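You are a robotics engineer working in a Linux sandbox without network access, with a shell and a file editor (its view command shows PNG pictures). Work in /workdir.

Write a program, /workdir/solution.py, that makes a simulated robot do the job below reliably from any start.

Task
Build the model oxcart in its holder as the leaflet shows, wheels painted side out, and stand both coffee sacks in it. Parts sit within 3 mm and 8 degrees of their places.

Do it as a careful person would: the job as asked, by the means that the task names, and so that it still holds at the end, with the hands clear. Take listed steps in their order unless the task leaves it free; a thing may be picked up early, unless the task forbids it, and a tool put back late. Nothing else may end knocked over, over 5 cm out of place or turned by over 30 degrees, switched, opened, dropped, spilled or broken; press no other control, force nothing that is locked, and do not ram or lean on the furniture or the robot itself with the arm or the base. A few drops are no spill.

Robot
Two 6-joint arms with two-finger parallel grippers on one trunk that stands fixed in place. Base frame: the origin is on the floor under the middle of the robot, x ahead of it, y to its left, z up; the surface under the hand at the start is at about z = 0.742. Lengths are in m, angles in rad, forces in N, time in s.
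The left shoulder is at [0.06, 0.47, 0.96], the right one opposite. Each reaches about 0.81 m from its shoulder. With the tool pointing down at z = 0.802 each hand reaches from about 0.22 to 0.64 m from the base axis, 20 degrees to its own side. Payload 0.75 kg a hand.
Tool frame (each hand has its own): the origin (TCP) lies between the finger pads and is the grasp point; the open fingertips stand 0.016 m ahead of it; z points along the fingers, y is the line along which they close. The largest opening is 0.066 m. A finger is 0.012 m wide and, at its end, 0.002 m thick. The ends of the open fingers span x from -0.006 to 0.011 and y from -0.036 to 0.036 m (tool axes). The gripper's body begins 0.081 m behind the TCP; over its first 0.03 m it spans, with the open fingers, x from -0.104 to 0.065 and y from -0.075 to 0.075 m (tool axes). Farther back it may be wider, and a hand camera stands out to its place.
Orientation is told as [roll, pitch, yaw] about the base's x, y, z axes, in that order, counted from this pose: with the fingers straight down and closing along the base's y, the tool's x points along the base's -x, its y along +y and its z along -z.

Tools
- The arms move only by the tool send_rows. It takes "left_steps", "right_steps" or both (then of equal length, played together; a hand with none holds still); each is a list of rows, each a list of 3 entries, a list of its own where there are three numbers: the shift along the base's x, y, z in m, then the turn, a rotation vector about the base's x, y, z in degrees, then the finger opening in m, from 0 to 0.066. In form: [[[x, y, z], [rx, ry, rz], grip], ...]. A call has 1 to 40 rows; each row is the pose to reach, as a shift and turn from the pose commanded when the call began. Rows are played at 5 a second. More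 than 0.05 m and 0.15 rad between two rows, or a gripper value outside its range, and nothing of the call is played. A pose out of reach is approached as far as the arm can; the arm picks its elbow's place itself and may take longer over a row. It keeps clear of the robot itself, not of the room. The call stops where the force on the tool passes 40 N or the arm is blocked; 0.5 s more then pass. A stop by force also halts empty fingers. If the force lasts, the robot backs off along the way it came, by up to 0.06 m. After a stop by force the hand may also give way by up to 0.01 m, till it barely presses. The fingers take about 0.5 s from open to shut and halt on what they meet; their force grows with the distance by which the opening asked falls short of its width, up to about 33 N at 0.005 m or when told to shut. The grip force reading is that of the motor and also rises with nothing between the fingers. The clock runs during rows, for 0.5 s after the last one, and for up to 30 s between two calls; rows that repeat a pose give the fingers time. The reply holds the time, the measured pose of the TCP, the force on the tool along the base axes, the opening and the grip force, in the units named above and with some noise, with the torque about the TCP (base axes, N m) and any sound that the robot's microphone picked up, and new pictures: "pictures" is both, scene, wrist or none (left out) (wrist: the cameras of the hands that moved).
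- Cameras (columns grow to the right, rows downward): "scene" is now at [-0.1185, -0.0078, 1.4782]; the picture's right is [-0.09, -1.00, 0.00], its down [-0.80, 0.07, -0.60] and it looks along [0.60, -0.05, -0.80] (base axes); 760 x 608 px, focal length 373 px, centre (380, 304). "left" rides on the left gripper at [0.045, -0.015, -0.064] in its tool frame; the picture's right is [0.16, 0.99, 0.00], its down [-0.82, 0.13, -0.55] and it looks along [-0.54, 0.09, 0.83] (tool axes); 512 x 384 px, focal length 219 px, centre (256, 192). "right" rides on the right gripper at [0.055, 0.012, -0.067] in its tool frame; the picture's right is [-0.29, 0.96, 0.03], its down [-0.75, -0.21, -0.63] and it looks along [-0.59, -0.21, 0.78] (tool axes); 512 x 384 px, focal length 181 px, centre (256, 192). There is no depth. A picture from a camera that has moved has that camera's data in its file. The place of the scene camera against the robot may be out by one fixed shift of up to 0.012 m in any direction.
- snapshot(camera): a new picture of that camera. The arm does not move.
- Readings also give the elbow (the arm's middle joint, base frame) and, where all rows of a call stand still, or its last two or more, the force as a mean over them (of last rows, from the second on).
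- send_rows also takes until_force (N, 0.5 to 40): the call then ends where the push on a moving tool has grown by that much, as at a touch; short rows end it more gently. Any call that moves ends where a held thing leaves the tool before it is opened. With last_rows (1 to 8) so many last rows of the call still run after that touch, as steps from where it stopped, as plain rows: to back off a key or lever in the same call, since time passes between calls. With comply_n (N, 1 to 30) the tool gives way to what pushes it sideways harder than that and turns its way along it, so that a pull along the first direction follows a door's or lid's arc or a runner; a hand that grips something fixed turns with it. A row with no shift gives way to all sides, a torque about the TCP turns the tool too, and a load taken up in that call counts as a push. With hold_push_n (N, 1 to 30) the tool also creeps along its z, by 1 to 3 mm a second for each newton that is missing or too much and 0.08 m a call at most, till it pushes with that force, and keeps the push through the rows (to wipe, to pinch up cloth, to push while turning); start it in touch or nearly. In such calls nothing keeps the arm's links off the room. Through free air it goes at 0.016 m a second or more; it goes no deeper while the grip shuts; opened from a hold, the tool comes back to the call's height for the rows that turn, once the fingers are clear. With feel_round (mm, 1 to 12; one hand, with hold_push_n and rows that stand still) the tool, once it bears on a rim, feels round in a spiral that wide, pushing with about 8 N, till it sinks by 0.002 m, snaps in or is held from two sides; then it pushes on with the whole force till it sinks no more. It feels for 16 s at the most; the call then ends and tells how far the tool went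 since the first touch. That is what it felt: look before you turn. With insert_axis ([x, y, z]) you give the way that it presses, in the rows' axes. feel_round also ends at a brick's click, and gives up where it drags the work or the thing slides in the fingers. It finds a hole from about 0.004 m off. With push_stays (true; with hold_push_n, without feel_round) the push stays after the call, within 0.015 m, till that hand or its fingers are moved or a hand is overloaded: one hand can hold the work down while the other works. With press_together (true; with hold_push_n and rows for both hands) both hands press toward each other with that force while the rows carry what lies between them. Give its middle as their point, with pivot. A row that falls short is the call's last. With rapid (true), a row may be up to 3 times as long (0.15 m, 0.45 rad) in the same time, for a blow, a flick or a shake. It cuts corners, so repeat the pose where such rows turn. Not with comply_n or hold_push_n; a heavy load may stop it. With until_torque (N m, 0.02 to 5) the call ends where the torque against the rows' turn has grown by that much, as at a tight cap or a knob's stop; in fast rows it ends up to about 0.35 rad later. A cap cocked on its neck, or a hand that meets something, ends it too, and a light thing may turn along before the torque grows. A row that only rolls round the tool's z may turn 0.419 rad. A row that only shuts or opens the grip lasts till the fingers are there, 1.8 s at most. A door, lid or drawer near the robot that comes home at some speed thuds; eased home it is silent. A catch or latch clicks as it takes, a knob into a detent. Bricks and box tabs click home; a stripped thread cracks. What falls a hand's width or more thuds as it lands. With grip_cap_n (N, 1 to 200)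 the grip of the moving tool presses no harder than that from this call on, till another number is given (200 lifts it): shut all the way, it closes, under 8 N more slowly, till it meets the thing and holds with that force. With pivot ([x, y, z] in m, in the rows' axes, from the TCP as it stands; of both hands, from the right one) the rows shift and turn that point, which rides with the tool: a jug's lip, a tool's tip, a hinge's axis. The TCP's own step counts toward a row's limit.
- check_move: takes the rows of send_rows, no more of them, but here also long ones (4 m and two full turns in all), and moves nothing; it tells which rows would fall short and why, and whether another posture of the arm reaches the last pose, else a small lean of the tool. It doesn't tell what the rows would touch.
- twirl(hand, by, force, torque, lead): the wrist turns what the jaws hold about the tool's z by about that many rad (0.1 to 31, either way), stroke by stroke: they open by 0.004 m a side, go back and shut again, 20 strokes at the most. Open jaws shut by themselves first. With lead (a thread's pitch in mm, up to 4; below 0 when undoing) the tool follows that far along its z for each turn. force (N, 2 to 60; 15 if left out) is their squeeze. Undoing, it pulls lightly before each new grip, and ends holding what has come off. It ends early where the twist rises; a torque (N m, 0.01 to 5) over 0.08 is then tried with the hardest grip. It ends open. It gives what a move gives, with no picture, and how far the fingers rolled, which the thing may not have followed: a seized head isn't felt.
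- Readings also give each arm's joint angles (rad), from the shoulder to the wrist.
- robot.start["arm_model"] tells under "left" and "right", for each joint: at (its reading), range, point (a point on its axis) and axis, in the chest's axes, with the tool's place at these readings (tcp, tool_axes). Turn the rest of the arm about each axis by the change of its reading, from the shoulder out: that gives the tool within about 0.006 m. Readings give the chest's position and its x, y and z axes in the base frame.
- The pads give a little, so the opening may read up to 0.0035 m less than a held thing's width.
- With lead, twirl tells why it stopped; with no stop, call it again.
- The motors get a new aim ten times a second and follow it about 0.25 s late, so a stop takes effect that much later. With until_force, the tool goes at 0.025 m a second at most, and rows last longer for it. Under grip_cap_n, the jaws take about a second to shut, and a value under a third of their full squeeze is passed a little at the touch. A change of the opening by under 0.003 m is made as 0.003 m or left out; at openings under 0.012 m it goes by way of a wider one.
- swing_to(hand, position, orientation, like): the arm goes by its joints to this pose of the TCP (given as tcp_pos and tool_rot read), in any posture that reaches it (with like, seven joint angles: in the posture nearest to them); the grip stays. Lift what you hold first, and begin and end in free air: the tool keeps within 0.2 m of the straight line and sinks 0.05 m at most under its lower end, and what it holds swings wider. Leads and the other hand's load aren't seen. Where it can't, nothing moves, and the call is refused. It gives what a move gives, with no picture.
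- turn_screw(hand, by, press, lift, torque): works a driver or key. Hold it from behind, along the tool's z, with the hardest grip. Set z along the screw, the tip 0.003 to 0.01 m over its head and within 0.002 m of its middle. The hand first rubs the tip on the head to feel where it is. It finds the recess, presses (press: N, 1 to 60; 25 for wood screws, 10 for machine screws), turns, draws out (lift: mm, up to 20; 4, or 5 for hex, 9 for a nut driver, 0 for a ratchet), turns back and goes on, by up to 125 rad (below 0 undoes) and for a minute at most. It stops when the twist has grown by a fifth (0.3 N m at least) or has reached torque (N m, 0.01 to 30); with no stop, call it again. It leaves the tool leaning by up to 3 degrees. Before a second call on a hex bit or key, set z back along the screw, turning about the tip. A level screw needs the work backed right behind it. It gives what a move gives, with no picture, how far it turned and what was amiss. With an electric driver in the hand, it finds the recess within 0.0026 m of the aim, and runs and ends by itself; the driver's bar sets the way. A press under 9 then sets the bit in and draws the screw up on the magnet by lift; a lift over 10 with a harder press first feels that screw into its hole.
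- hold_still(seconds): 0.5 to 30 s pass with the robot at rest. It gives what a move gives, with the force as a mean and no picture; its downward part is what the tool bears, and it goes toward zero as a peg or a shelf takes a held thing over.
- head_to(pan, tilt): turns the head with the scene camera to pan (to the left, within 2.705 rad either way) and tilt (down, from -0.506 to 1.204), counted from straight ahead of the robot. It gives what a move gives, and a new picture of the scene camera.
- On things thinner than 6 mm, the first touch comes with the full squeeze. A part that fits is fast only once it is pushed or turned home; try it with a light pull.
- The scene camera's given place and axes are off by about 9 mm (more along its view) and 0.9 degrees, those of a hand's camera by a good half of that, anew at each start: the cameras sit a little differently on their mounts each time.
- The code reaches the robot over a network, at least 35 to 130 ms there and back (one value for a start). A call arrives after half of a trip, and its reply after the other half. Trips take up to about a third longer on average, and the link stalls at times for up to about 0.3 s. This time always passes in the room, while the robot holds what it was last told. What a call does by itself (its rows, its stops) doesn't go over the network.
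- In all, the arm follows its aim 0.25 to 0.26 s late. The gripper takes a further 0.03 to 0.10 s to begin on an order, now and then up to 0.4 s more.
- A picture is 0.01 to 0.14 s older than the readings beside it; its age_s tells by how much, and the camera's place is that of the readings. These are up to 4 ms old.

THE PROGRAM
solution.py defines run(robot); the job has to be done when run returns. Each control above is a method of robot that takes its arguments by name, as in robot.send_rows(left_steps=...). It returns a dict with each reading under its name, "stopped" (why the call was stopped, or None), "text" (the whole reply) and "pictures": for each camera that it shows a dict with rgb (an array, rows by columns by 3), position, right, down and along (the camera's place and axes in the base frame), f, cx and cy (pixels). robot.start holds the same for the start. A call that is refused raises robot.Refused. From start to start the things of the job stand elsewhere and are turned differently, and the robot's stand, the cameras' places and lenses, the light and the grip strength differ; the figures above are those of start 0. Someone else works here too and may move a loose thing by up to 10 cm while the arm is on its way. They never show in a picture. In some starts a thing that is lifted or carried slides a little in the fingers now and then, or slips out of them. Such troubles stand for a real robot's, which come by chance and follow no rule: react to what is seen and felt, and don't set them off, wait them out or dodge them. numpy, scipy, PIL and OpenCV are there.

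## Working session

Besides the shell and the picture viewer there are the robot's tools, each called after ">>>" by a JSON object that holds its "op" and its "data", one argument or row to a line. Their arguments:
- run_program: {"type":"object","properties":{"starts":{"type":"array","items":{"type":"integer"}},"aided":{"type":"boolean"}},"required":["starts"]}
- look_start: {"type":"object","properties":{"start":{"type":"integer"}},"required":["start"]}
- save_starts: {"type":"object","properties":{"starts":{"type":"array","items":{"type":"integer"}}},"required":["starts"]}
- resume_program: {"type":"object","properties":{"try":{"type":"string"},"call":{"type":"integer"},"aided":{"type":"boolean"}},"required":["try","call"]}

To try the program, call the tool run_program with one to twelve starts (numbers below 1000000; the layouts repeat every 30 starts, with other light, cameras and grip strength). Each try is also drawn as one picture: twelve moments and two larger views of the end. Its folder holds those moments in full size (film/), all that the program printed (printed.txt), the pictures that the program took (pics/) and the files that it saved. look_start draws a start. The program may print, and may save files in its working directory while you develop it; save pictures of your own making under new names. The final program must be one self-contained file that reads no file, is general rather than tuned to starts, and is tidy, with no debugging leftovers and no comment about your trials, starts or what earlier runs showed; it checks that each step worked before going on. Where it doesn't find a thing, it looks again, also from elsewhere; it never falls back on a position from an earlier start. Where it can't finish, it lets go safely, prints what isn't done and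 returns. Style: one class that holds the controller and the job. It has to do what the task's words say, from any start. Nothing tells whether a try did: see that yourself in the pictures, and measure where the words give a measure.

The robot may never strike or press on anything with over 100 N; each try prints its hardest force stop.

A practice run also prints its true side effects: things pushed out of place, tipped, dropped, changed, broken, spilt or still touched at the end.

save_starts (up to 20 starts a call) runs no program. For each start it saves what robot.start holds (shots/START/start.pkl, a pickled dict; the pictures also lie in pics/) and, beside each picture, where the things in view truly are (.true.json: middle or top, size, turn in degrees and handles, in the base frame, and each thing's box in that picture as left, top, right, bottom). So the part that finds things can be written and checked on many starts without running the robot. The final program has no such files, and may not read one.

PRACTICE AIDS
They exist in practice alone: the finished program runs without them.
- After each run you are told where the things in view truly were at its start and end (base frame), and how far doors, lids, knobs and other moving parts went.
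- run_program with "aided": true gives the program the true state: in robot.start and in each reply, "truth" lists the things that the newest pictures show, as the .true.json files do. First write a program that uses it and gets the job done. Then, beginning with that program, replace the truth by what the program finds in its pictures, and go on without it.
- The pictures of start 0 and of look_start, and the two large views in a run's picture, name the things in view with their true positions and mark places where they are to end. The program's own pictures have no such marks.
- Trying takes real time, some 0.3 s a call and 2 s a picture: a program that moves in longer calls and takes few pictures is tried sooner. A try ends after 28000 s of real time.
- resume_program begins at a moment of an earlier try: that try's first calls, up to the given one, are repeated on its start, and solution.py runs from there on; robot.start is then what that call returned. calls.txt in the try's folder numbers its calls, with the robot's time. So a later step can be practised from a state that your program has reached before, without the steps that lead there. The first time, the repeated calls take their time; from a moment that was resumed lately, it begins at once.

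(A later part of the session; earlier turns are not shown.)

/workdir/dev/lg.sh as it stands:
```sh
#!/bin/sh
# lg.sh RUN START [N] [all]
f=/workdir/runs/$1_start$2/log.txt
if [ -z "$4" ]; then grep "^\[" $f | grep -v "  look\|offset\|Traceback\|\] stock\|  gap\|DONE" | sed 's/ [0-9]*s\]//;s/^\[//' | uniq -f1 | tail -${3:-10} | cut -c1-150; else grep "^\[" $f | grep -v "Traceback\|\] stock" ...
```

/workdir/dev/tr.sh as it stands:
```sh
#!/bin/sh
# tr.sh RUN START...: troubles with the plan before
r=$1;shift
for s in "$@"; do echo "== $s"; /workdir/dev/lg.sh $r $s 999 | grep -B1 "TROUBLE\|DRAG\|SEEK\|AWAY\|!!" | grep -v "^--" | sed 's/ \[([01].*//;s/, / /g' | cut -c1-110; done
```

>>> {"op": "run_program", "data": {
  "starts": [83,88,38,52,49,50,54,43],
  "aided": true
}}

```text
start 83: the program ran to its end; ended at 2244 s after 1100 calls; force stops 0; side effects: none; picture: runs/026_start83/film.png
truly, at the start (base frame, m): painted wheel middle [0.366, 0.249, 0.754], turned -50.0 degrees; axle collar middle [0.303, 0.136, 0.747], turned -94.0 degrees; painted wheel middle [0.447, -0.042, 0.754], turned -37.0 degrees; axle collar middle [0.618, 0.035, 0.747], turned -161.0 degrees; grooved post middle [0.715, 0.338, 0.794], turned 59.0 degrees; grooved post middle [0.689, 0.296, 0.794], turned 59.0 degrees; grooved post middle [0.663, 0.254, 0.794], turned -116.0 degrees; grooved post middle [0.638, 0.212, 0.794], turned 59.0 degrees; linchpin middle [0.464, 0.106, 0.756], turned -171.0 degrees; linchpin middle [0.328, 0.084, 0.749], turned 7.0 degrees; linchpin middle [0.61, -0.001, 0.749], turned -121.0 degrees; side board middle [0.567, -0.15, 0.779], turned 24.0 degrees; side board middle [0.598, -0.223, 0.779], turned 24.0 degrees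; end board middle [0.583, -0.186, 0.779], turned -156.0 degrees; end board middle [0.614, -0.259, 0.779], turned -156.0 degrees; ox yoke middle [0.332, 0.402, 0.753], turned -173.0 degrees
truly, at the end (base frame, m): painted wheel middle [0.527, 0.151, 0.8], turned -176.0 degrees; axle collar middle [0.526, 0.168, 0.8], turned -176.0 degrees; painted wheel middle [0.537, 0.021, 0.8], turned -176.0 degrees; axle collar middle [0.539, 0.004, 0.8], turned 0.0 degrees; grooved post middle [0.594, 0.053, 0.852], turned 94.0 degrees; grooved post middle [0.47, 0.119, 0.852], turned -86.0 degrees; grooved post middle [0.588, 0.128, 0.852], turned -178.0 degrees; grooved post middle [0.476, 0.044, 0.852], turned 5.0 degrees; linchpin middle [0.525, 0.179, 0.804], turned -2.0 degrees; linchpin middle [0.539, -0.007, 0.804], turned 170.0 degrees; linchpin middle [0.353, 0.072, 0.818], turned 11.0 degrees; side board middle [0.536, 0.048, 0.854], turned -175.0 degrees; side board middle [0.53, 0.123, 0.854], turned -175.0 degrees; end board middle [0.591, 0.091, 0.854], turned -85.0 degrees; end board middle [0.473, 0.082, 0.854], turned -85.0 degrees; ox yoke middle [0.354, 0.072, 0.816], turned -86.0 degrees
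(sweep)yo yo~ co~ pi~ pi~ pi~ wh wh co co pi pi po po po* po si si en en yo pi sa sa The oxcart is built.
calls 1100 clock 2244 real 2575 wait 1844 cpu 336

start 88: the program ran to its end; ended at 1465 s after 697 calls; force stops 0; side effects: none; picture: runs/026_start88/film.png
truly, at the start (base frame, m): painted wheel middle [0.394, 0.136, 0.761], turned -6.0 degrees; axle collar middle [0.318, -0.086, 0.753], turned -84.0 degrees; painted wheel middle [0.311, -0.303, 0.761], turned 10.0 degrees; axle collar middle [0.615, -0.145, 0.753], turned -13.0 degrees; grooved post middle [0.626, 0.179, 0.801], turned 107.0 degrees; grooved post middle [0.641, 0.132, 0.801], turned 107.0 degrees; grooved post middle [0.656, 0.084, 0.801], turned 107.0 degrees; grooved post middle [0.671, 0.037, 0.801], turned -157.0 degrees; linchpin middle [0.588, 0.378, 0.755], turned 175.0 degrees; linchpin middle [0.458, 0.245, 0.755], turned -100.0 degrees; linchpin middle [0.736, 0.317, 0.755], turned -21.0 degrees; side board middle [0.468, -0.192, 0.785], turned 26.0 degrees; side board middle [0.503, -0.263, 0.785], turned 26.0 degrees; end board middle [0.486, -0.227, 0.785], turned -154.0 degrees; end board middle [0.521, -0.299, 0.785], turned -154.0 degrees; ox yoke middle [0.316, 0.317, 0.76], turned 89.0 degrees
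truly, at the end (base frame, m): painted wheel middle [0.515, 0.024, 0.807], turned 180.0 degrees; axle collar middle [0.516, 0.042, 0.807], turned -1.0 degrees; painted wheel middle [0.513, -0.107, 0.807], turned 3.0 degrees; axle collar middle [0.513, -0.125, 0.807], turned 180.0 degrees; grooved post middle [0.455, -0.003, 0.86], turned -92.0 degrees; grooved post middle [0.575, -0.005, 0.86], turned 180.0 degrees; grooved post middle [0.574, -0.08, 0.86], turned 89.0 degrees; grooved post middle [0.67, 0.038, 0.801], turned -157.0 degrees; linchpin middle [0.588, 0.378, 0.755], turned 175.0 degrees; linchpin middle [0.516, 0.053, 0.811], turned 17.0 degrees; linchpin middle [0.513, -0.136, 0.811], turned 140.0 degrees; side board middle [0.482, -0.302, 0.785], turned 21.0 degrees; side board middle [0.511, -0.373, 0.785], turned 22.0 degrees; end board middle [0.496, -0.336, 0.785], turned -159.0 degrees; end board middle [0.525, -0.41, 0.785], turned -159.0 degrees; ox yoke middle [0.316, 0.317, 0.76], turned 89.0 degrees
co~ co~ wh (drag)wh co co pi pi po po po*** FAILED po po*** FAILED po*** FAILED po*** FAILED Not done: post, side board, side board, end board, end board, yoke, pin, sack, sack
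too many troubles
calls 697 clock 1465 real 1958 wait 1174 cpu 367

start 38: the program ran to its end; ended at 2142 s after 1047 calls; force stops 0; side effects: none; picture: runs/026_start38/film.png
truly, at the start (base frame, m): painted wheel middle [0.313, 0.187, 0.755], turned 115.0 degrees; axle collar middle [0.365, -0.124, 0.748], turned -100.0 degrees; painted wheel middle [0.275, -0.247, 0.755], turned 173.0 degrees; axle collar middle [0.216, -0.104, 0.748], turned 22.0 degrees; grooved post middle [0.489, 0.296, 0.794], turned -89.0 degrees; grooved post middle [0.486, 0.248, 0.794], turned 86.0 degrees; grooved post middle [0.483, 0.2, 0.794], turned 86.0 degrees; grooved post middle [0.481, 0.152, 0.794], turned -1.0 degrees; linchpin middle [0.315, 0.063, 0.749], turned -35.0 degrees; side board middle [0.525, -0.301, 0.778], turned -17.0 degrees; side board middle [0.502, -0.375, 0.778], turned -17.0 degrees; end board middle [0.513, -0.338, 0.778], turned 163.0 degrees; end board middle [0.49, -0.411, 0.778], turned 163.0 degrees; ox yoke middle [0.548, -0.024, 0.754], turned 163.0 degrees; little coffee sack middle [0.257, -0.439, 0.778], turned -164.0 degrees; little coffee sack middle [0.344, -0.379, 0.778], turned 49.0 degrees
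truly, at the end (base frame, m): painted wheel middle [0.454, -0.01, 0.8], turned 176.0 degrees; painted wheel middle [0.444, -0.137, 0.8], turned -6.0 degrees; axle collar middle [0.443, -0.153, 0.8], turned 176.0 degrees; grooved post middle [0.51, -0.042, 0.851], turned 173.0 degrees; grooved post middle [0.504, -0.115, 0.851], turned 87.0 degrees; grooved post middle [0.395, -0.033, 0.851], turned -94.0 degrees; grooved post middle [0.389, -0.106, 0.851], turned -5.0 degrees; linchpin middle [0.442, -0.164, 0.803], turned 147.0 degrees; linchpin middle [0.275, -0.061, 0.818], turned 7.0 degrees; side board middle [0.452, -0.037, 0.853], turned 176.0 degrees; side board middle [0.447, -0.111, 0.853], turned 175.0 degrees; end board middle [0.507, -0.078, 0.853], turned 86.0 degrees; end board middle [0.392, -0.069, 0.853], turned 86.0 degrees; ox yoke middle [0.275, -0.061, 0.816], turned 85.0 degrees; little coffee sack middle [0.425, -0.072, 0.859], turned -29.0 degrees; little coffee sack middle [0.473, -0.077, 0.859], turned -135.0 degrees
(drag)yo~** co~ wh wh co co pi pi po po po po si si en en yo pi sa sa The oxcart is built.
calls 1047 clock 2142 real 2625 wait 1782 cpu 408

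start 52: the program ran to its end; ended at 2217 s after 1111 calls; force stops 0; side effects: none; picture: runs/026_start52/film.png
truly, at the start (base frame, m): painted wheel middle [0.332, 0.068, 0.755], turned 70.0 degrees; axle collar middle [0.624, 0.038, 0.747], turned -69.0 degrees; painted wheel middle [0.366, -0.148, 0.755], turned 156.0 degrees; axle collar middle [0.409, -0.438, 0.747], turned 99.0 degrees; grooved post middle [0.54, 0.326, 0.796], turned 92.0 degrees; grooved post middle [0.542, 0.276, 0.796], turned 92.0 degrees; grooved post middle [0.544, 0.225, 0.796], turned 92.0 degrees; grooved post middle [0.547, 0.174, 0.796], turned 92.0 degrees; linchpin middle [0.539, 0.073, 0.749], turned 134.0 degrees; linchpin middle [0.384, 0.205, 0.749], turned 126.0 degrees; side board middle [0.528, -0.192, 0.78], turned -164.0 degrees; side board middle [0.551, -0.27, 0.78], turned -164.0 degrees; end board middle [0.539, -0.231, 0.78], turned -164.0 degrees; end board middle [0.562, -0.309, 0.78], turned -164.0 degrees; ox yoke middle [0.387, 0.45, 0.754], turned 69.0 degrees; little coffee sack middle [0.351, -0.247, 0.779], turned -98.0 degrees
truly, at the end (base frame, m): painted wheel middle [0.532, 0.048, 0.802], turned 4.0 degrees; painted wheel middle [0.541, -0.087, 0.802], turned 4.0 degrees; axle collar middle [0.542, -0.104, 0.802], turned -177.0 degrees; grooved post middle [0.6, -0.054, 0.856], turned 95.0 degrees; grooved post middle [0.473, 0.015, 0.856], turned -86.0 degrees; grooved post middle [0.595, 0.023, 0.856], turned -178.0 degrees; grooved post middle [0.478, -0.062, 0.856], turned 4.0 degrees; linchpin middle [0.543, -0.115, 0.806], turned 136.0 degrees; side board middle [0.534, 0.019, 0.858], turned -176.0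 degrees; side board middle [0.538, -0.058, 0.858], turned -175.0 degrees; end board middle [0.476, -0.023, 0.858], turned -86.0 degrees; end board middle [0.597, -0.015, 0.858], turned -86.0 degrees; ox yoke middle [0.351, -0.032, 0.819], turned 95.0 degrees; little coffee sack middle [0.51, -0.021, 0.865], turned 161.0 degrees; little coffee sack middle [0.563, -0.017, 0.865], turned 146.0 degrees
(drag)(sweep)yo yo~ co~ (sweep)yo yo~ pi~ wh wh co co pi pi po po po po si si en en yo pi sa sa* The oxcart is built.
calls 1111 clock 2216 real 2633 wait 1874 cpu 359

start 49: the program ran to its end; ended at 2059 s after 1100 calls; force stops 0; side effects: none; picture: runs/026_start49/film.png
truly, at the start (base frame, m): painted wheel middle [0.385, 0.191, 0.758], turned -94.0 degrees; axle collar middle [0.519, -0.083, 0.751], turned 0.0 degrees; painted wheel middle [0.407, -0.208, 0.758], turned 42.0 degrees; axle collar middle [0.395, 0.093, 0.751], turned 125.0 degrees; grooved post middle [0.55, 0.392, 0.796], turned 80.0 degrees; grooved post middle [0.542, 0.346, 0.796], turned 80.0 degrees; grooved post middle [0.533, 0.299, 0.796], turned 80.0 degrees; grooved post middle [0.525, 0.253, 0.796], turned 80.0 degrees; linchpin middle [0.284, 0.261, 0.752], turned 20.0 degrees; linchpin middle [0.305, 0.086, 0.752], turned -94.0 degrees; side board middle [0.635, -0.165, 0.781], turned 2.0 degrees; side board middle [0.638, -0.24, 0.781], turned 2.0 degrees; end board middle [0.636, -0.203, 0.781], turned -178.0 degrees; end board middle [0.639, -0.278, 0.781], turned -178.0 degrees; ox yoke middle [0.396, 0.429, 0.757], turned 123.0 degrees; little coffee sack middle [0.618, -0.392, 0.78], turned -170.0 degrees
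truly, at the end (base frame, m): painted wheel middle [0.539, 0.072, 0.801], turned 6.0 degrees; axle collar middle [0.552, -0.069, 0.801], turned -175.0 degrees; painted wheel middle [0.551, -0.053, 0.801], turned -175.0 degrees; axle collar middle [0.537, 0.089, 0.801], turned -175.0 degrees; grooved post middle [0.604, -0.021, 0.851], turned 94.0 degrees; grooved post middle [0.492, -0.031, 0.851], turned 2.0 degrees; grooved post middle [0.598, 0.051, 0.851], turned -175.0 degrees; grooved post middle [0.485, 0.04, 0.851], turned -81.0 degrees; linchpin middle [0.536, 0.098, 0.805], turned -10.0 degrees; linchpin middle [0.553, -0.079, 0.805], turned 156.0 degrees; side board middle [0.548, -0.026, 0.853], turned 6.0 degrees; side board middle [0.542, 0.046, 0.853], turned 5.0 degrees; end board middle [0.601, 0.015, 0.853], turned -85.0 degrees; end board middle [0.489, 0.005, 0.853], turned -85.0 degrees; ox yoke middle [0.375, -0.007, 0.817], turned -85.0 degrees; little coffee sack middle [0.57, 0.013, 0.86], turned -163.0 degrees
co~ pi~ wh wh co co pi pi po po* po po si si en en yo pi sa sa The oxcart is built.
calls 1100 clock 2059 real 2619 wait 1883 cpu 334

start 50: the program ran to its end; ended at 2543 s after 1262 calls; force stops 0; side effects: none; picture: runs/026_start50/film.png
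truly, at the start (base frame, m): painted wheel middle [0.323, 0.132, 0.746], turned -117.0 degrees; axle collar middle [0.59, -0.025, 0.739], turned 136.0 degrees; painted wheel middle [0.308, -0.17, 0.746], turned 4.0 degrees; grooved post middle [0.498, 0.427, 0.784], turned 109.0 degrees; grooved post middle [0.513, 0.383, 0.784], turned 109.0 degrees; grooved post middle [0.529, 0.339, 0.784], turned 109.0 degrees; grooved post middle [0.544, 0.296, 0.784], turned 114.0 degrees; linchpin middle [0.48, 0.177, 0.74], turned 168.0 degrees; linchpin middle [0.54, 0.078, 0.74], turned -174.0 degrees; linchpin middle [0.215, 0.175, 0.74], turned 13.0 degrees; side board middle [0.498, -0.205, 0.769], turned 19.0 degrees; side board middle [0.521, -0.275, 0.769], turned 19.0 degrees; end board middle [0.509, -0.24, 0.769], turned -161.0 degrees; end board middle [0.533, -0.31, 0.769], turned -161.0 degrees; ox yoke middle [0.34, 0.394, 0.745], turned -148.0 degrees; little coffee sack middle [0.328, -0.284, 0.768], turned 10.0 degrees
truly, at the end (base frame, m): painted wheel middle [0.451, 0.077, 0.789], turned -176.0 degrees; axle collar middle [0.461, -0.062, 0.789], turned 4.0 degrees; painted wheel middle [0.46, -0.046, 0.789], turned 5.0 degrees; grooved post middle [0.508, 0.055, 0.838], turned -176.0 degrees; grooved post middle [0.514, -0.016, 0.838], turned 94.0 degrees; grooved post middle [0.398, 0.047, 0.838], turned -86.0 degrees; grooved post middle [0.403, -0.024, 0.838], turned 2.0 degrees; linchpin middle [0.288, 0.003, 0.806], turned 8.0 degrees; linchpin middle [0.449, 0.103, 0.792], turned -10.0 degrees; linchpin middle [0.462, -0.072, 0.792], turned 147.0 degrees; side board middle [0.454, 0.051, 0.84], turned 4.0 degrees; side board middle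 [0.459, -0.019, 0.84], turned -176.0 degrees; end board middle [0.511, 0.02, 0.84], turned -86.0 degrees; end board middle [0.401, 0.012, 0.84], turned 94.0 degrees; ox yoke middle [0.288, 0.003, 0.804], turned 94.0 degrees; little coffee sack middle [0.431, 0.013, 0.846], turned -152.0 degrees
co~ (drag)co~ pi~ pi~ (press)wh* wh* co co pi pi* FAILED (press)pi po po po po si si en en yo pi sa sa* The oxcart is built.
calls 1262 clock 2543 real 3023 wait 2151 cpu 442

start 54: the program ran to its end; ended at 1844 s after 967 calls; force stops 0; side effects: none; picture: runs/026_start54/film.png
truly, at the start (base frame, m): painted wheel middle [0.367, 0.135, 0.756], turned -155.0 degrees; axle collar middle [0.482, -0.15, 0.749], turned -121.0 degrees; painted wheel middle [0.328, -0.223, 0.756], turned -124.0 degrees; axle collar middle [0.449, -0.184, 0.749], turned 78.0 degrees; grooved post middle [0.583, -0.278, 0.798], turned 57.0 degrees; grooved post middle [0.555, -0.321, 0.798], turned 57.0 degrees; grooved post middle [0.527, -0.364, 0.798], turned 57.0 degrees; grooved post middle [0.499, -0.406, 0.798], turned 57.0 degrees; linchpin middle [0.372, 0.269, 0.75], turned -159.0 degrees; linchpin middle [0.523, 0.051, 0.75], turned 112.0 degrees; linchpin middle [0.356, -0.093, 0.758], turned -98.0 degrees; side board middle [0.646, 0.197, 0.781], turned 172.0 degrees; side board middle [0.634, 0.116, 0.781], turned 172.0 degrees; end board middle [0.64, 0.157, 0.781], turned 172.0 degrees; end board middle [0.629, 0.076, 0.781], turned 172.0 degrees; ox yoke middle [0.401, 0.28, 0.755], turned -82.0 degrees
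truly, at the end (base frame, m): painted wheel middle [0.526, -0.017, 0.804], turned 175.0 degrees; axle collar middle [0.528, 0.0, 0.804], turned -5.0 degrees; painted wheel middle [0.514, -0.153, 0.804], turned -6.0 degrees; axle collar middle [0.513, -0.17, 0.804], turned 175.0 degrees; grooved post middle [0.585, -0.051, 0.858], turned 175.0 degrees; grooved post middle [0.578, -0.129, 0.858], turned 83.0 degrees; grooved post middle [0.463, -0.04, 0.858], turned -94.0 degrees; grooved post middle [0.456, -0.118, 0.858], turned -6.0 degrees; linchpin middle [0.335, -0.068, 0.823], turned -20.0 degrees; linchpin middle [0.529, 0.012, 0.807], turned 26.0 degrees; linchpin middle [0.512, -0.181, 0.807], turned 175.0 degrees; side board middle [0.517, -0.123, 0.86], turned -5.0 degrees; side board middle [0.524, -0.046, 0.86], turned 174.0 degrees; end board middle [0.582, -0.089, 0.86], turned 85.0 degrees; end board middle [0.46, -0.079, 0.86], turned 84.0 degrees; ox yoke middle [0.335, -0.068, 0.821], turned 85.0 degrees
co~* co~ pi~ pi~ wh wh co co pi pi po po po po si si en en yo pi sa sa The oxcart is built.
calls 967 clock 1844 real 2240 wait 1565 cpu 317

start 43: the program ran to its end; ended at 1979 s after 1026 calls; force stops 0; side effects: none; picture: runs/026_start43/film.png
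truly, at the start (base frame, m): painted wheel middle [0.368, 0.327, 0.75], turned -18.0 degrees; axle collar middle [0.435, 0.172, 0.743], turned -121.0 degrees; painted wheel middle [0.388, -0.112, 0.75], turned 118.0 degrees; axle collar middle [0.456, -0.024, 0.743], turned -148.0 degrees; grooved post middle [0.654, 0.356, 0.791], turned 125.0 degrees; grooved post middle [0.683, 0.314, 0.791], turned -54.0 degrees; grooved post middle [0.712, 0.273, 0.791], turned 125.0 degrees; grooved post middle [0.742, 0.232, 0.791], turned 42.0 degrees; linchpin middle [0.497, 0.132, 0.744], turned -8.0 degrees; linchpin middle [0.317, 0.185, 0.744], turned 93.0 degrees; side board middle [0.584, -0.152, 0.775], turned -167.0 degrees; side board middle [0.602, -0.232, 0.775], turned -167.0 degrees; end board middle [0.593, -0.192, 0.775], turned -167.0 degrees; end board middle [0.611, -0.271, 0.775], turned -167.0 degrees; ox yoke middle [0.665, 0.461, 0.749], turned -136.0 degrees; little coffee sack middle [0.308, -0.299, 0.774], turned 59.0 degrees
truly, at the end (base frame, m): painted wheel middle [0.544, 0.121, 0.798], turned 179.0 degrees; painted wheel middle [0.542, -0.014, 0.798], turned -1.0 degrees; axle collar middle [0.542, -0.031, 0.797], turned -1.0 degrees; grooved post middle [0.482, 0.015, 0.851], turned 0.0 degrees; grooved post middle [0.482, 0.093, 0.851], turned -87.0 degrees; grooved post middle [0.604, 0.092, 0.851], turned 179.0 degrees; grooved post middle [0.603, 0.014, 0.851], turned 87.0 degrees; linchpin middle [0.542, -0.042, 0.801], turned 68.0 degrees; side board middle [0.543, 0.015, 0.853], turned 180.0 degrees; side board middle [0.543, 0.092, 0.853], turned 0.0 degrees; end board middle [0.482, 0.053, 0.853], turned -91.0 degrees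; end board middle [0.604, 0.053, 0.853], turned -91.0 degrees; ox yoke middle [0.359, 0.055, 0.814], turned 89.0 degrees; little coffee sack middle [0.516, 0.055, 0.86], turned -81.0 degrees; little coffee sack middle [0.569, 0.054, 0.86], turned 175.0 degrees
co~ pi~ wh wh co co pi pi po po po po si si en en yo pi sa sa The oxcart is built.
calls 1026 clock 1979 real 2383 wait 1735 cpu 287
```

```bash
cd /workdir && dev/tr.sh 026 88 50 38 52 83 49 54 43 | cut -c1-220; wc -l src/*
```

```text
== 88
153 PLAN 1 wheel  pR11>fR-79 [310.9 -308.8 747.6]
153 DRAG rack dR34 [495.0 -255.1 748.6] [-0.0 -28.0 0.0]
173 SEEK rack True ([500.7 -364.2 748.4] [-0.0 -0.0 1.0])
553 PLAN 8 post  pL-66!16>fL-66 [676.9 24.7 774.0]
557 TROUBLE out of reach
557 TROUBLE no way to bring the post
557 FAILED post
572 SEEK post True ([676.3 25.8 774.4] [-0.0 0.0 1.0])
631 PLAN 9 post  pL-67!13>hR79>fR77 [676.3 25.8 774.4]
635 TROUBLE out of reach
636 TROUBLE no way to bring the post
636 FAILED post
651 SEEK post True ([676.8 26.0 774.0] [-0.0 0.0 1.0])
651 PLAN 9 post  pL-67!13>hR18>fR77 [676.8 26.0 774.0]
655 TROUBLE out of reach
655 TROUBLE no way to bring the post
655 FAILED post
669 SEEK post True ([676.4 25.4 774.3] [-0.0 0.0 1.0])
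669 PLAN 9 post  pL-66!14>hR35>fR77 [676.4 25.4 774.3]
674 TROUBLE out of reach
675 TROUBLE no way to bring the post
675 FAILED post
689 SEEK post True ([676.1 25.4 774.2] [-0.0 0.0 1.0])
689 PLAN 9 post  pL-66!13>hR-43>fR77 [676.1 25.4 774.2]
695 TROUBLE out of reach
696 TROUBLE no way to bring the post
== 50
82 PLAN 2 collar aside lR-43>pL22>fL-68 [585.1 -35.5 761.1]
89 DRAG collar dR-39 [478.0 -39.7 733.3] [-7.8 -44.3 0.0]
115 SEEK collar True ([470.6 -81.5 733.5] [-0.0 -0.0 1.0]) []
192 PLAN 0 wheel  fL-68 [322.2 128.6 764.5]
239 TROUBLE the wheel isn't in its place
285 PLAN 1 wheel  fR-46 [302.5 -173.6 765.2]
286 !! send_rows stopped in row 8 (right hand): the held thing left the tool; the commanded pose is now the me
288 TROUBLE stopped in row 8 (right hand): the held thing left the tool; the commanded pose is now the measure
305 SEEK wheel True ([310.2 -152.5 732.6] [-0.0 -0.0 1.0])
524   sag 0.72
544 TROUBLE the pin isn't in its place
544 FAILED pin
559 SEEK pin True ([458.9 -76.7 797.3] [0.0 -0.0 1.0])
1114 PLAN 17 sack  fR22 [322.9 -286.3 768.9]
1164 TROUBLE the sack isn't in its place
== 38
67 DRAG yoke dR-47 [540.6 -25.4 742.5] [-7.8 44.3 0.0]
93 SEEK yoke True ([544.0 -2.7 741.9] [-0.0 0.0 1.0])
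93 PLAN 14 yoke aside pL-33!4>lL-33>pL0>fL0 [544.0 -2.7 741.9]
104 TROUBLE the fingers missed the yoke
105 PLAN 14 yoke aside pL-33!4>lL-33>pL0>fL0 [544.1 -2.8 743.0]
108 TROUBLE the yoke isn't where it was
123 SEEK yoke True ([552.5 17.8 742.3] [-0.0 -0.0 1.0])
== 52
67 DRAG collar dL38 [623.1 36.9 740.3] [35.0 60.6 0.0]
84 SEEK collar True ([640.7 65.1 751.1] [0.4 0.9 0.0])
84 DRAG sweep collar [640.7 65.1 751.1] [-98.3 43.0 -0.0]
105 PLAN 14 yoke aside lL18>pL0>fL0 [574.4 95.0 833.1]
126 SEEK collar True ([540.5 102.2 751.0] [0.3 0.9 0.1])
138 PLAN 2 collar aside lL-9>pL-38>fL-35 [542.3 102.1 780.2]
145 DRAG sweep pin [539.9 75.1 745.9] [-19.3 38.8 -0.0]
190 PLAN 14 yoke aside lR36>pR0>fR0 [547.8 101.5 835.1]
214 SEEK pin True ([517.1 113.4 746.2] [0.8 0.6 -0.0])
1007 PLAN 17 sack  pR22>fR22 [347.6 -246.3 741.7]
1013 TROUBLE the sack isn't where it was
1028 SEEK sack True ([314.3 -305.3 741.2] [0.0 0.0 1.0])
== 83
67 DRAG sweep collar [622.8 34.7 741.4] [-90.0 -65.1 -0.0]
88 PLAN 14 yoke aside lL44>pL0>fL0 [568.6 -21.8 829.3]
111 SEEK collar True ([536.6 -30.6 741.8] [-0.0 -0.0 1.0])
125 SEEK pin True ([607.4 -7.4 747.8] [-1.0 -0.0 -0.0])
526 PLAN 8 post  pL44>fL44 [693.1 294.7 766.2]
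530 TROUBLE out of reach
== 49
405 PLAN 7 post  fL-44 [553.7 393.8 807.1]
413 TROUBLE the post has turned in the fingers
== 54
67 PLAN 2 collar aside pR11>lR11>pL33>fL-62 [455.6 -183.0 743.0]
70 TROUBLE the collar isn't where it was
85 SEEK collar True ([427.9 -274.9 743.6] [-0.0 0.0 1.0])
== 43
   103 src/10_geom.py
   125 src/20_solids.py
    83 src/25_models.py
   248 src/30_vision.py
    66 src/40_kin.py
    89 src/45_job.py
   241 src/50_class.py
   287 src/60_see.py
   173 src/65_find.py
   390 src/70_plan.py
   344 src/75_act.py
   169 src/80_work.py
     3 src/90_run.py
  2321 total
```

```bash
cd /workdir && cat src/50_class.py src/40_kin.py
```

```text
# ---------------------------------------------------------------- the controller and the job

SCALE, CART = 0, slice(1, 5)
MOUNT = {"scene": slice(5, 11), "left": slice(11, 17), "right": slice(17, 23)}
OFFSETS = {"left": slice(23, 29), "right": slice(29, 35)}
STRAY = np.array([1.2, 1.0, 1.0, 3.0, 3.0, 3.0]) * 1e-3
# How far a body may be from where it is thought to be, in mm and degrees; in the tool's axes if it is held.
FIXED, SEATED, LYING = (0.01,) * 6, (0.8, 0.8, 0.3, 1.2, 1.2, 3), (3, 3, 1, 0.7, 0.7, 5)
JUST_TAKEN, HELD, LET_GO = (2, 1, 2, 3, 6, 3), (0.8, 0.5, 0.8, 1.5, 3, 1.5), (1.5, 1.5, 2, 3, 3, 4)
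# The share of a body's outline that must be found for it to count as seen.
SHOWS = 0.45
# The share of its edges that stand out at all, where many run between faces of one colour.
PLAIN_EDGES = {"post": 0.72}


class Trouble(Exception):
    """A step went wrong; it may be tried again."""


class OxcartBuilder:
    def __init__(self, robot):
        self.robot = robot
        self.rng = np.random.default_rng(1)
        self.arms = {side: Record(side=side, grip=WIDE, held=None, width=0.0, stray=np.zeros(6), way=np.zeros(6, int),
                                  bias=np.zeros((2, 6))) for side in SIDES}
        self.tuning = np.zeros(35)
        self.tuning[SCALE] = 1
        self.table = 0.742
        self.bodies, self.latest = [], {}
        self.add_body("base plate", np.eye(4), 1)
        self.note(robot.start)
        for arm in self.arms.values():
            arm.aim = arm.read + lead(arm.read).mean(axis=0)
            arm.mount = inverse(links(arm.side, arm.read)[2]) @ self.stated_eye(robot.start["pictures"][arm.side])

    # ------------------------------------------------------------ what is where

    def note(self, reply):
        for side, arm in self.arms.items():
            if side + "_finger_gap" in reply:
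                coarse = np.delete(reply[side + "_joint angles"], 2) * READING_SIGNS[side]
                fine = joints_for(side, pose(links(side, coarse)[2][:3, :3], reply[side + "_tcp_pos"]))
                arm.read = fine if np.abs(fine - coarse).max() < 0.004 else coarse
                arm.gap = reply[side + "_finger_gap"]
        return reply

    @property
    def mm(self):
        """One millimetre of the models, in metres."""
        return self.tuning[SCALE] * MM

    def joints(self, arm):
        return arm.read + self.tuning[OFFSETS[arm.side]] + arm.stray

    def tool(self, arm):
        return links(arm.side, self.joints(arm))[2]

    def where(self, body):
        return self.tool(body.holder) @ body.pose if body.holder else body.pose

    def solid(self, body, frame=None):
        return body.shape, scaled(self.where(body) if frame is None else frame, body.size or self.tuning[SCALE])

    def robot_solids(self, side):
        return arm_solids(side, self.joints(self.arms[side]), self.arms[side].gap)

    def scenery(self, *without):
        return [self.solid(body) for body in self.bodies
                if body.known and not body.holder and not any(body is other for other in without)]

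    def obstacles(self, arm):
        return [self.solid(body) for body in self.bodies
                if body.known and body.holder is not arm] + self.robot_solids(OTHER[arm.side])

    def carried(self, stand):
        return [body for body in self.bodies if body.stocked is stand]

    def middle(self, body):
        return apply(self.solid(body)[1], body.shape.middle)

    def room(self, movers, obstacles, far=20.0):
        """The least gap in mm from the movers to the obstacles and the table."""
        lowest = min(apply(matrix, shape.corners)[:, 2].min() for shape, matrix in movers)
        return clearance(movers, obstacles, min(far, (lowest - self.table) / MM))

    def arm_room(self, arm, joints, obstacles, far=20.0):
        movers = arm_solids(arm.side, joints, arm.gap)[:4]
        if arm.held:
            movers.append(self.solid(arm.held, links(arm.side, joints)[2] @ arm.held.pose))
        return self.room(movers, obstacles, far)

    def add_body(self, kind, frame=None, size=None):
        body = Record(kind=kind, shape=SHAPES[kind], pose=frame, holder=None, known=frame is not None,
                      home=None, entered=None, stocked=None, signs=0, size=size, origin=None, setbacks=0, pressed=False)
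        self.bodies.append(body)
        return body

    # ------------------------------------------------------------ moving

    def play(self, arm, aims):
        """Sends joint aims as rows."""
        steps = [arm.aim]
        for joints in aims:
            twist = twist_between(links(arm.side, steps[-1])[2], links(arm.side, joints)[2])
            steps += list(np.linspace(steps[-1], joints, 2 + int(max(norm(twist[:3]) / 0.045, norm(twist[3:]) / 0.14)))[1:])
        for first in range(1, len(steps), 40):
            part, start = steps[first:first + 40], links(arm.side, arm.aim)[2]
            twists = [twist_between(start, links(arm.side, joints)[2]) for joints in part]
            rows = [[twist[:3].tolist(), (twist[3:] / DEG).tolist(), float(arm.grip)] for twist in twists]
            reply = self.note(self.robot.send_rows(**{arm.side + "_steps": rows}))
            arm.aim = part[-1]
            if reply["stopped"] or np.abs(arm.aim - arm.read).max() > 0.12:
                self.reset_aims()
                raise Trouble(reply["stopped"] or "the arm is held back")

    def follow(self, arm, path, pace=0.03, free=True):
        """Moves along true joint angles, leading each joint by what its friction holds back.

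        pace is the tool's way per row. In free air the lag that is left corrects the next move.
        """
        path = np.array([self.joints(arm), *path])
        path = np.vstack([path[:1]] + [np.linspace(a, b, 2 + int(np.abs(b - a).max() / 0.1))[1:]
                                       for a, b in zip(path, path[1:])])
        tools = [links(arm.side, joints)[2] for joints in path]
        twists = np.array([twist_between(a, b) for a, b in zip(tools, tools[1:])])
        effort = np.r_[0, np.cumsum(np.max([norm(twists[:, :3]) / pace, norm(twists[:, 3:]) / 0.115,
                                            np.abs(np.diff(path, axis=0)).max(axis=1) / 0.16], axis=0) + 1e-6)]
        count = int(effort[-1] + 1.5 * np.sqrt(min(effort[-1], 5))) + 1
        speed = np.minimum(np.minimum(np.arange(count) + 1, count - np.arange(count)), 4)
        wanted = np.array([np.interp(np.cumsum(speed) / speed.sum() * effort[-1], effort, joint) for joint in path.T]).T
        aims, reached, moved = [arm.aim], arm.read.copy(), np.zeros(6, bool)
        for joints in wanted - (path[0] - arm.read):
            moving = np.abs(joints - reached) > np.where(moved & ((joints > reached) == arm.way), 0, 6e-4)
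            arm.way = np.where(moving, joints > reached, arm.way)
            aims.append(np.where(moving, joints + np.choose(arm.way, lead(joints) + arm.bias), aims[-1]))
            reached, moved = np.where(moving, joints, reached), moved | moving
        self.play(arm, aims[1:] + aims[-1:])
        if free:
            miss = (reached - arm.read) * moved
            arm.bias = np.clip(arm.bias + miss * np.where(arm.way == [[0], [1]], 0.35, 0.15), -0.012, 0.012)

    def glide(self, arm, *tools, pace=0.012, free=True):
        """Moves the tool in straight lines."""
        frames = [self.tool(arm)]
        for tool in tools:
            start = frames[-1]
            twist = twist_between(start, tool)
            frames += [nudged(start, twist * u) for u in np.linspace(0, 1, 2 + int(norm(twist[:3]) / 0.01))[1:]]
        path = joints_for(arm.side, np.array(frames), strict=False)
        if norm((links(arm.side, path[-1])[2] - frames[-1])[:3, 3]) > 0.01 or np.abs(np.diff(path, axis=0)).max() > 1:
            raise Trouble("out of reach")
        self.follow(arm, path[1:], pace, free)

    def relax(self, arm):
        """Takes back what the arm presses with."""
        self.play(arm, [arm.read + (lead(arm.read) + arm.bias).mean(axis=0)])

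    def reach(self, arm, tool, tolerance=1.2):
        """Glides to a pose, and again until the readings are within so many mm of it or something holds it back."""
        bias = arm.bias
        for attempt in range(5):
            self.glide(arm, tool, pace=0.008)
            if norm((self.tool(arm) - tool) @ [*FINGER_TIPS, 1]) < tolerance * (1 + attempt / 5) * MM:
                return
        arm.bias = bias
        self.relax(arm)

    def route(self, arm, goal):
        """Joint angles along a way to the goal that is clear of everything known, grown from both ends, if one is found."""
        start, obstacles = self.joints(arm), self.obstacles(arm)
        ends = [(joints, self.arm_room(arm, joints, obstacles)) for joints in (start, goal)]
        lever = np.array([650, 650, 450, 200, 220, 110])

        def is_clear(a, b, care=1.0):
            for joints in self.rng.permutation(np.linspace(a, b, 3 + int(norm((b - a) * lever) / 18))):
                margin = min([18 * care] + [min(0.6 * care * room, room - 1) + 0.08 * care * norm((joints - end) * lever)
                                            for end, room in ends])
                if self.arm_room(arm, joints, obstacles, margin + 1) < margin:
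                    return False
            return True

        if is_clear(start, goal):
            return [goal]
        trees = [[start]], [[goal]]
        for attempt in range(600):
            grown, other, care = trees[attempt % 2], trees[1 - attempt % 2], 1 - attempt / 900
            path = grown[0] if attempt < 6 else grown[int(len(grown) * self.rng.uniform() ** 2)]
            tool = links(arm.side, path[-1])[2]
            way = 0.045 * (1 + attempt // 2) * UP if attempt < 6 else 0.025 * (self.rng.normal(size=3) + UP - tool[:3, 2])
            joints = joints_for(arm.side, shift(way) @ tool)
            if not np.abs(joints - path[-1]).max() < 1.2 or attempt > 12 and self.rng.uniform() < 0.4:
                joints = path[-1] + self.rng.uniform(size=6) * self.rng.uniform() * (self.parking(arm) - path[-1])
            if is_clear(path[-1], joints, care):
                grown.append(path + [joints])
                for far in other[:1] + other[1:][-3:]:
                    if is_clear(joints, far[-1], care):
                        whole = grown[-1] + far[::-1]
                        return (whole[::-1] if attempt % 2 else whole)[1:]
        return None

    def travel(self, arm, *goals):
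        """Goes to the first of the goals to which there is a way, if need be by way of the parking place."""
        for goal in (*goals, None, *goals):
            route = self.route(arm, self.parking(arm) if goal is None else goal)
            if route:
                fading = np.exp(-norm(route[-1] - self.joints(arm)))
                arm.stray, arm.bias = arm.stray * fading, arm.bias * fading
                self.follow(arm, route)
                if goal is not None:
                    return
        raise Trouble("no clear way")

    def set_grip(self, arm, opening):
        arm.grip = min(opening, WIDE)
        self.play(arm, [arm.aim] * 3)

    def parking(self, arm):
        return np.array([0.0, -0.45, 1.9, 0, 1.4, 0]) + 0.15 * np.sign(SHOULDERS[arm.side][1]) * np.eye(6)[0]

    def park(self, arm):
        if np.abs(self.joints(arm) - self.parking(arm))[:3].max() > 0.1:
            self.travel(arm, self.parking(arm))

    def make_way(self, arm):
        """Parks the other arm, and this one before it if it bars the way."""
        try:
            self.park(self.arms[OTHER[arm.side]])
        except Trouble:
            self.park(arm)
            self.park(self.arms[OTHER[arm.side]])

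    def reset_aims(self):
        """Makes the robot's commanded poses the ones that the rows are counted from."""
        for side, arm in self.arms.items():
            arm.aim = arm.read + lead(arm.read).mean(axis=0)
            tool = links(side, arm.aim)[2]
            r = tool[:3, :3] @ ry(np.pi)
            angles = [np.arctan2(r[2, 1], r[2, 2]), -np.arcsin(r[2, 0]), np.arctan2(r[1, 0], r[0, 0])]
            self.note(self.robot.swing_to(hand=side, position=tool[:3, 3].tolist(), orientation=list(map(float, angles)),
                                          like=np.insert(arm.aim * READING_SIGNS[side], 2, 0).tolist()))

# ---------------------------------------------------------------- the arms

SIDES = ("left", "right")
OTHER = {"left": "right", "right": "left"}
SHOULDERS = {"left": np.array([0.06, 0.47, 0.96]), "right": np.array([0.06, -0.47, 0.96])}
READING_SIGNS = {"left": np.array([-1, 1, 1, -1, 1, -1]), "right": np.ones(6)}
UPPER_ARM, FOREARM, HAND = np.array([0.05955, 0, 0.3]), 0.3, 0.19974
LOWEST, HIGHEST = np.array([-2.0, -1.3, 0.3, -2.7, 0.2, -3.0]), np.array([2.0, 1.2, 2.9, 2.7, 2.15, 3.0])
WIDE, FINGER_TIPS, FINGER_ENDS = 0.066, np.array([0.0035, 0, 0.012]), np.array([0.0035, 0, 0.0168])


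def links(side, joints):
    """The frames of the upper arm, the forearm and the tool."""
    upper = pose(rz(joints[0]) @ ry(joints[1]), SHOULDERS[side])
    fore = upper @ pose(ry(joints[2]), UPPER_ARM)
    wrist = rz(joints[3]) @ ry(joints[4]) @ rz(joints[5])
    return upper, fore, fore @ pose(wrist, FOREARM * UP + HAND * wrist[:, 2])


def joints_for(side, tools, strict=True):
    """Joint angles for any array of tool poses; out of reach they are not numbers if strict, else at their ends."""
    wrist = tools[..., :3, 3] - HAND * tools[..., :3, 2] - SHOULDERS[side]
    upper, crook = norm(UPPER_ARM), np.arctan2(UPPER_ARM[0], UPPER_ARM[2])
    bend = np.arccos(np.clip(((wrist * wrist).sum(axis=-1) - upper ** 2 - FOREARM ** 2) / (2 * upper * FOREARM), -1, 1))
    waist = np.arctan2(wrist[..., 1], wrist[..., 0])
    lift = (np.arctan2(norm(wrist[..., :2]), wrist[..., 2])
            - np.arctan2(FOREARM * np.sin(bend), upper + FOREARM * np.cos(bend)))
    cw, sw, cp, sp = (f(a)[..., None] for a in (waist, lift + bend) for f in (np.cos, np.sin))
    outward, y = cw * tools[..., 0, :3] + sw * tools[..., 1, :3], cw * tools[..., 1, :3] - sw * tools[..., 0, :3]
    x, z = cp * outward - sp * tools[..., 2, :3], sp * outward + cp * tools[..., 2, :3]
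    joints = np.stack([waist, lift - crook, bend + crook, np.arctan2(y[..., 2], x[..., 2]),
                       np.arccos(np.clip(z[..., 2], -1, 1)), np.arctan2(z[..., 1], -z[..., 0])], axis=-1)
    if not strict:
        joints[..., 1] -= np.maximum(LOWEST[2] - joints[..., 2], 0) / 2
        return np.clip(joints, LOWEST, HIGHEST)
    return np.where(((joints > LOWEST) & (joints < HIGHEST)).all(axis=-1, keepdims=True), joints, np.nan)


def strain(joints):
    """A cost that grows toward the ends of the joints' ranges, infinite out of reach."""
    room = np.minimum(joints - LOWEST, HIGHEST - joints) / [0.3, 0.15, 0.7, 0.6, 0.35, 0.3]
    return np.nan_to_num((6 * np.maximum(1 - room, 0) ** 3 + 40 * np.maximum(0.25 - room, 0)).sum(axis=-1), nan=np.inf)


def lead(joints):
    """By how much the aims must lead the joints against weight and friction: turning back, turning on."""
    reach = UPPER_ARM @ [np.cos(joints[1]), 0, np.sin(joints[1])] + FOREARM * np.sin(joints[1] + joints[2])
    sag = np.array([0, 2 + 38 * reach, 8.5, 0, 2, 0])
    friction = np.array([2.5, 5 + sag[1] / 3, 6, 1.5, 1.5, 1.5])
    return np.array([-sag - friction, -sag + friction]) * 1e-3


def scaled(frame, scale=1.0):
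    return frame * [scale * MM, scale * MM, scale * MM, 1]


def fingers_at(tool, gap):
    return [(SHAPES["finger"], scaled(tool @ shift([0, k * gap / 2, 0])) * [1, k, 1, 1]) for k in (1, -1)]


def arm_solids(side, joints, gap):
    upper, fore, tool = links(side, joints)
    return fingers_at(tool, gap) + [(SHAPES["palm"], scaled(tool)), (SHAPES["forearm"], scaled(fore)),
                                    (SHAPES["upper arm"], scaled(upper))]
```

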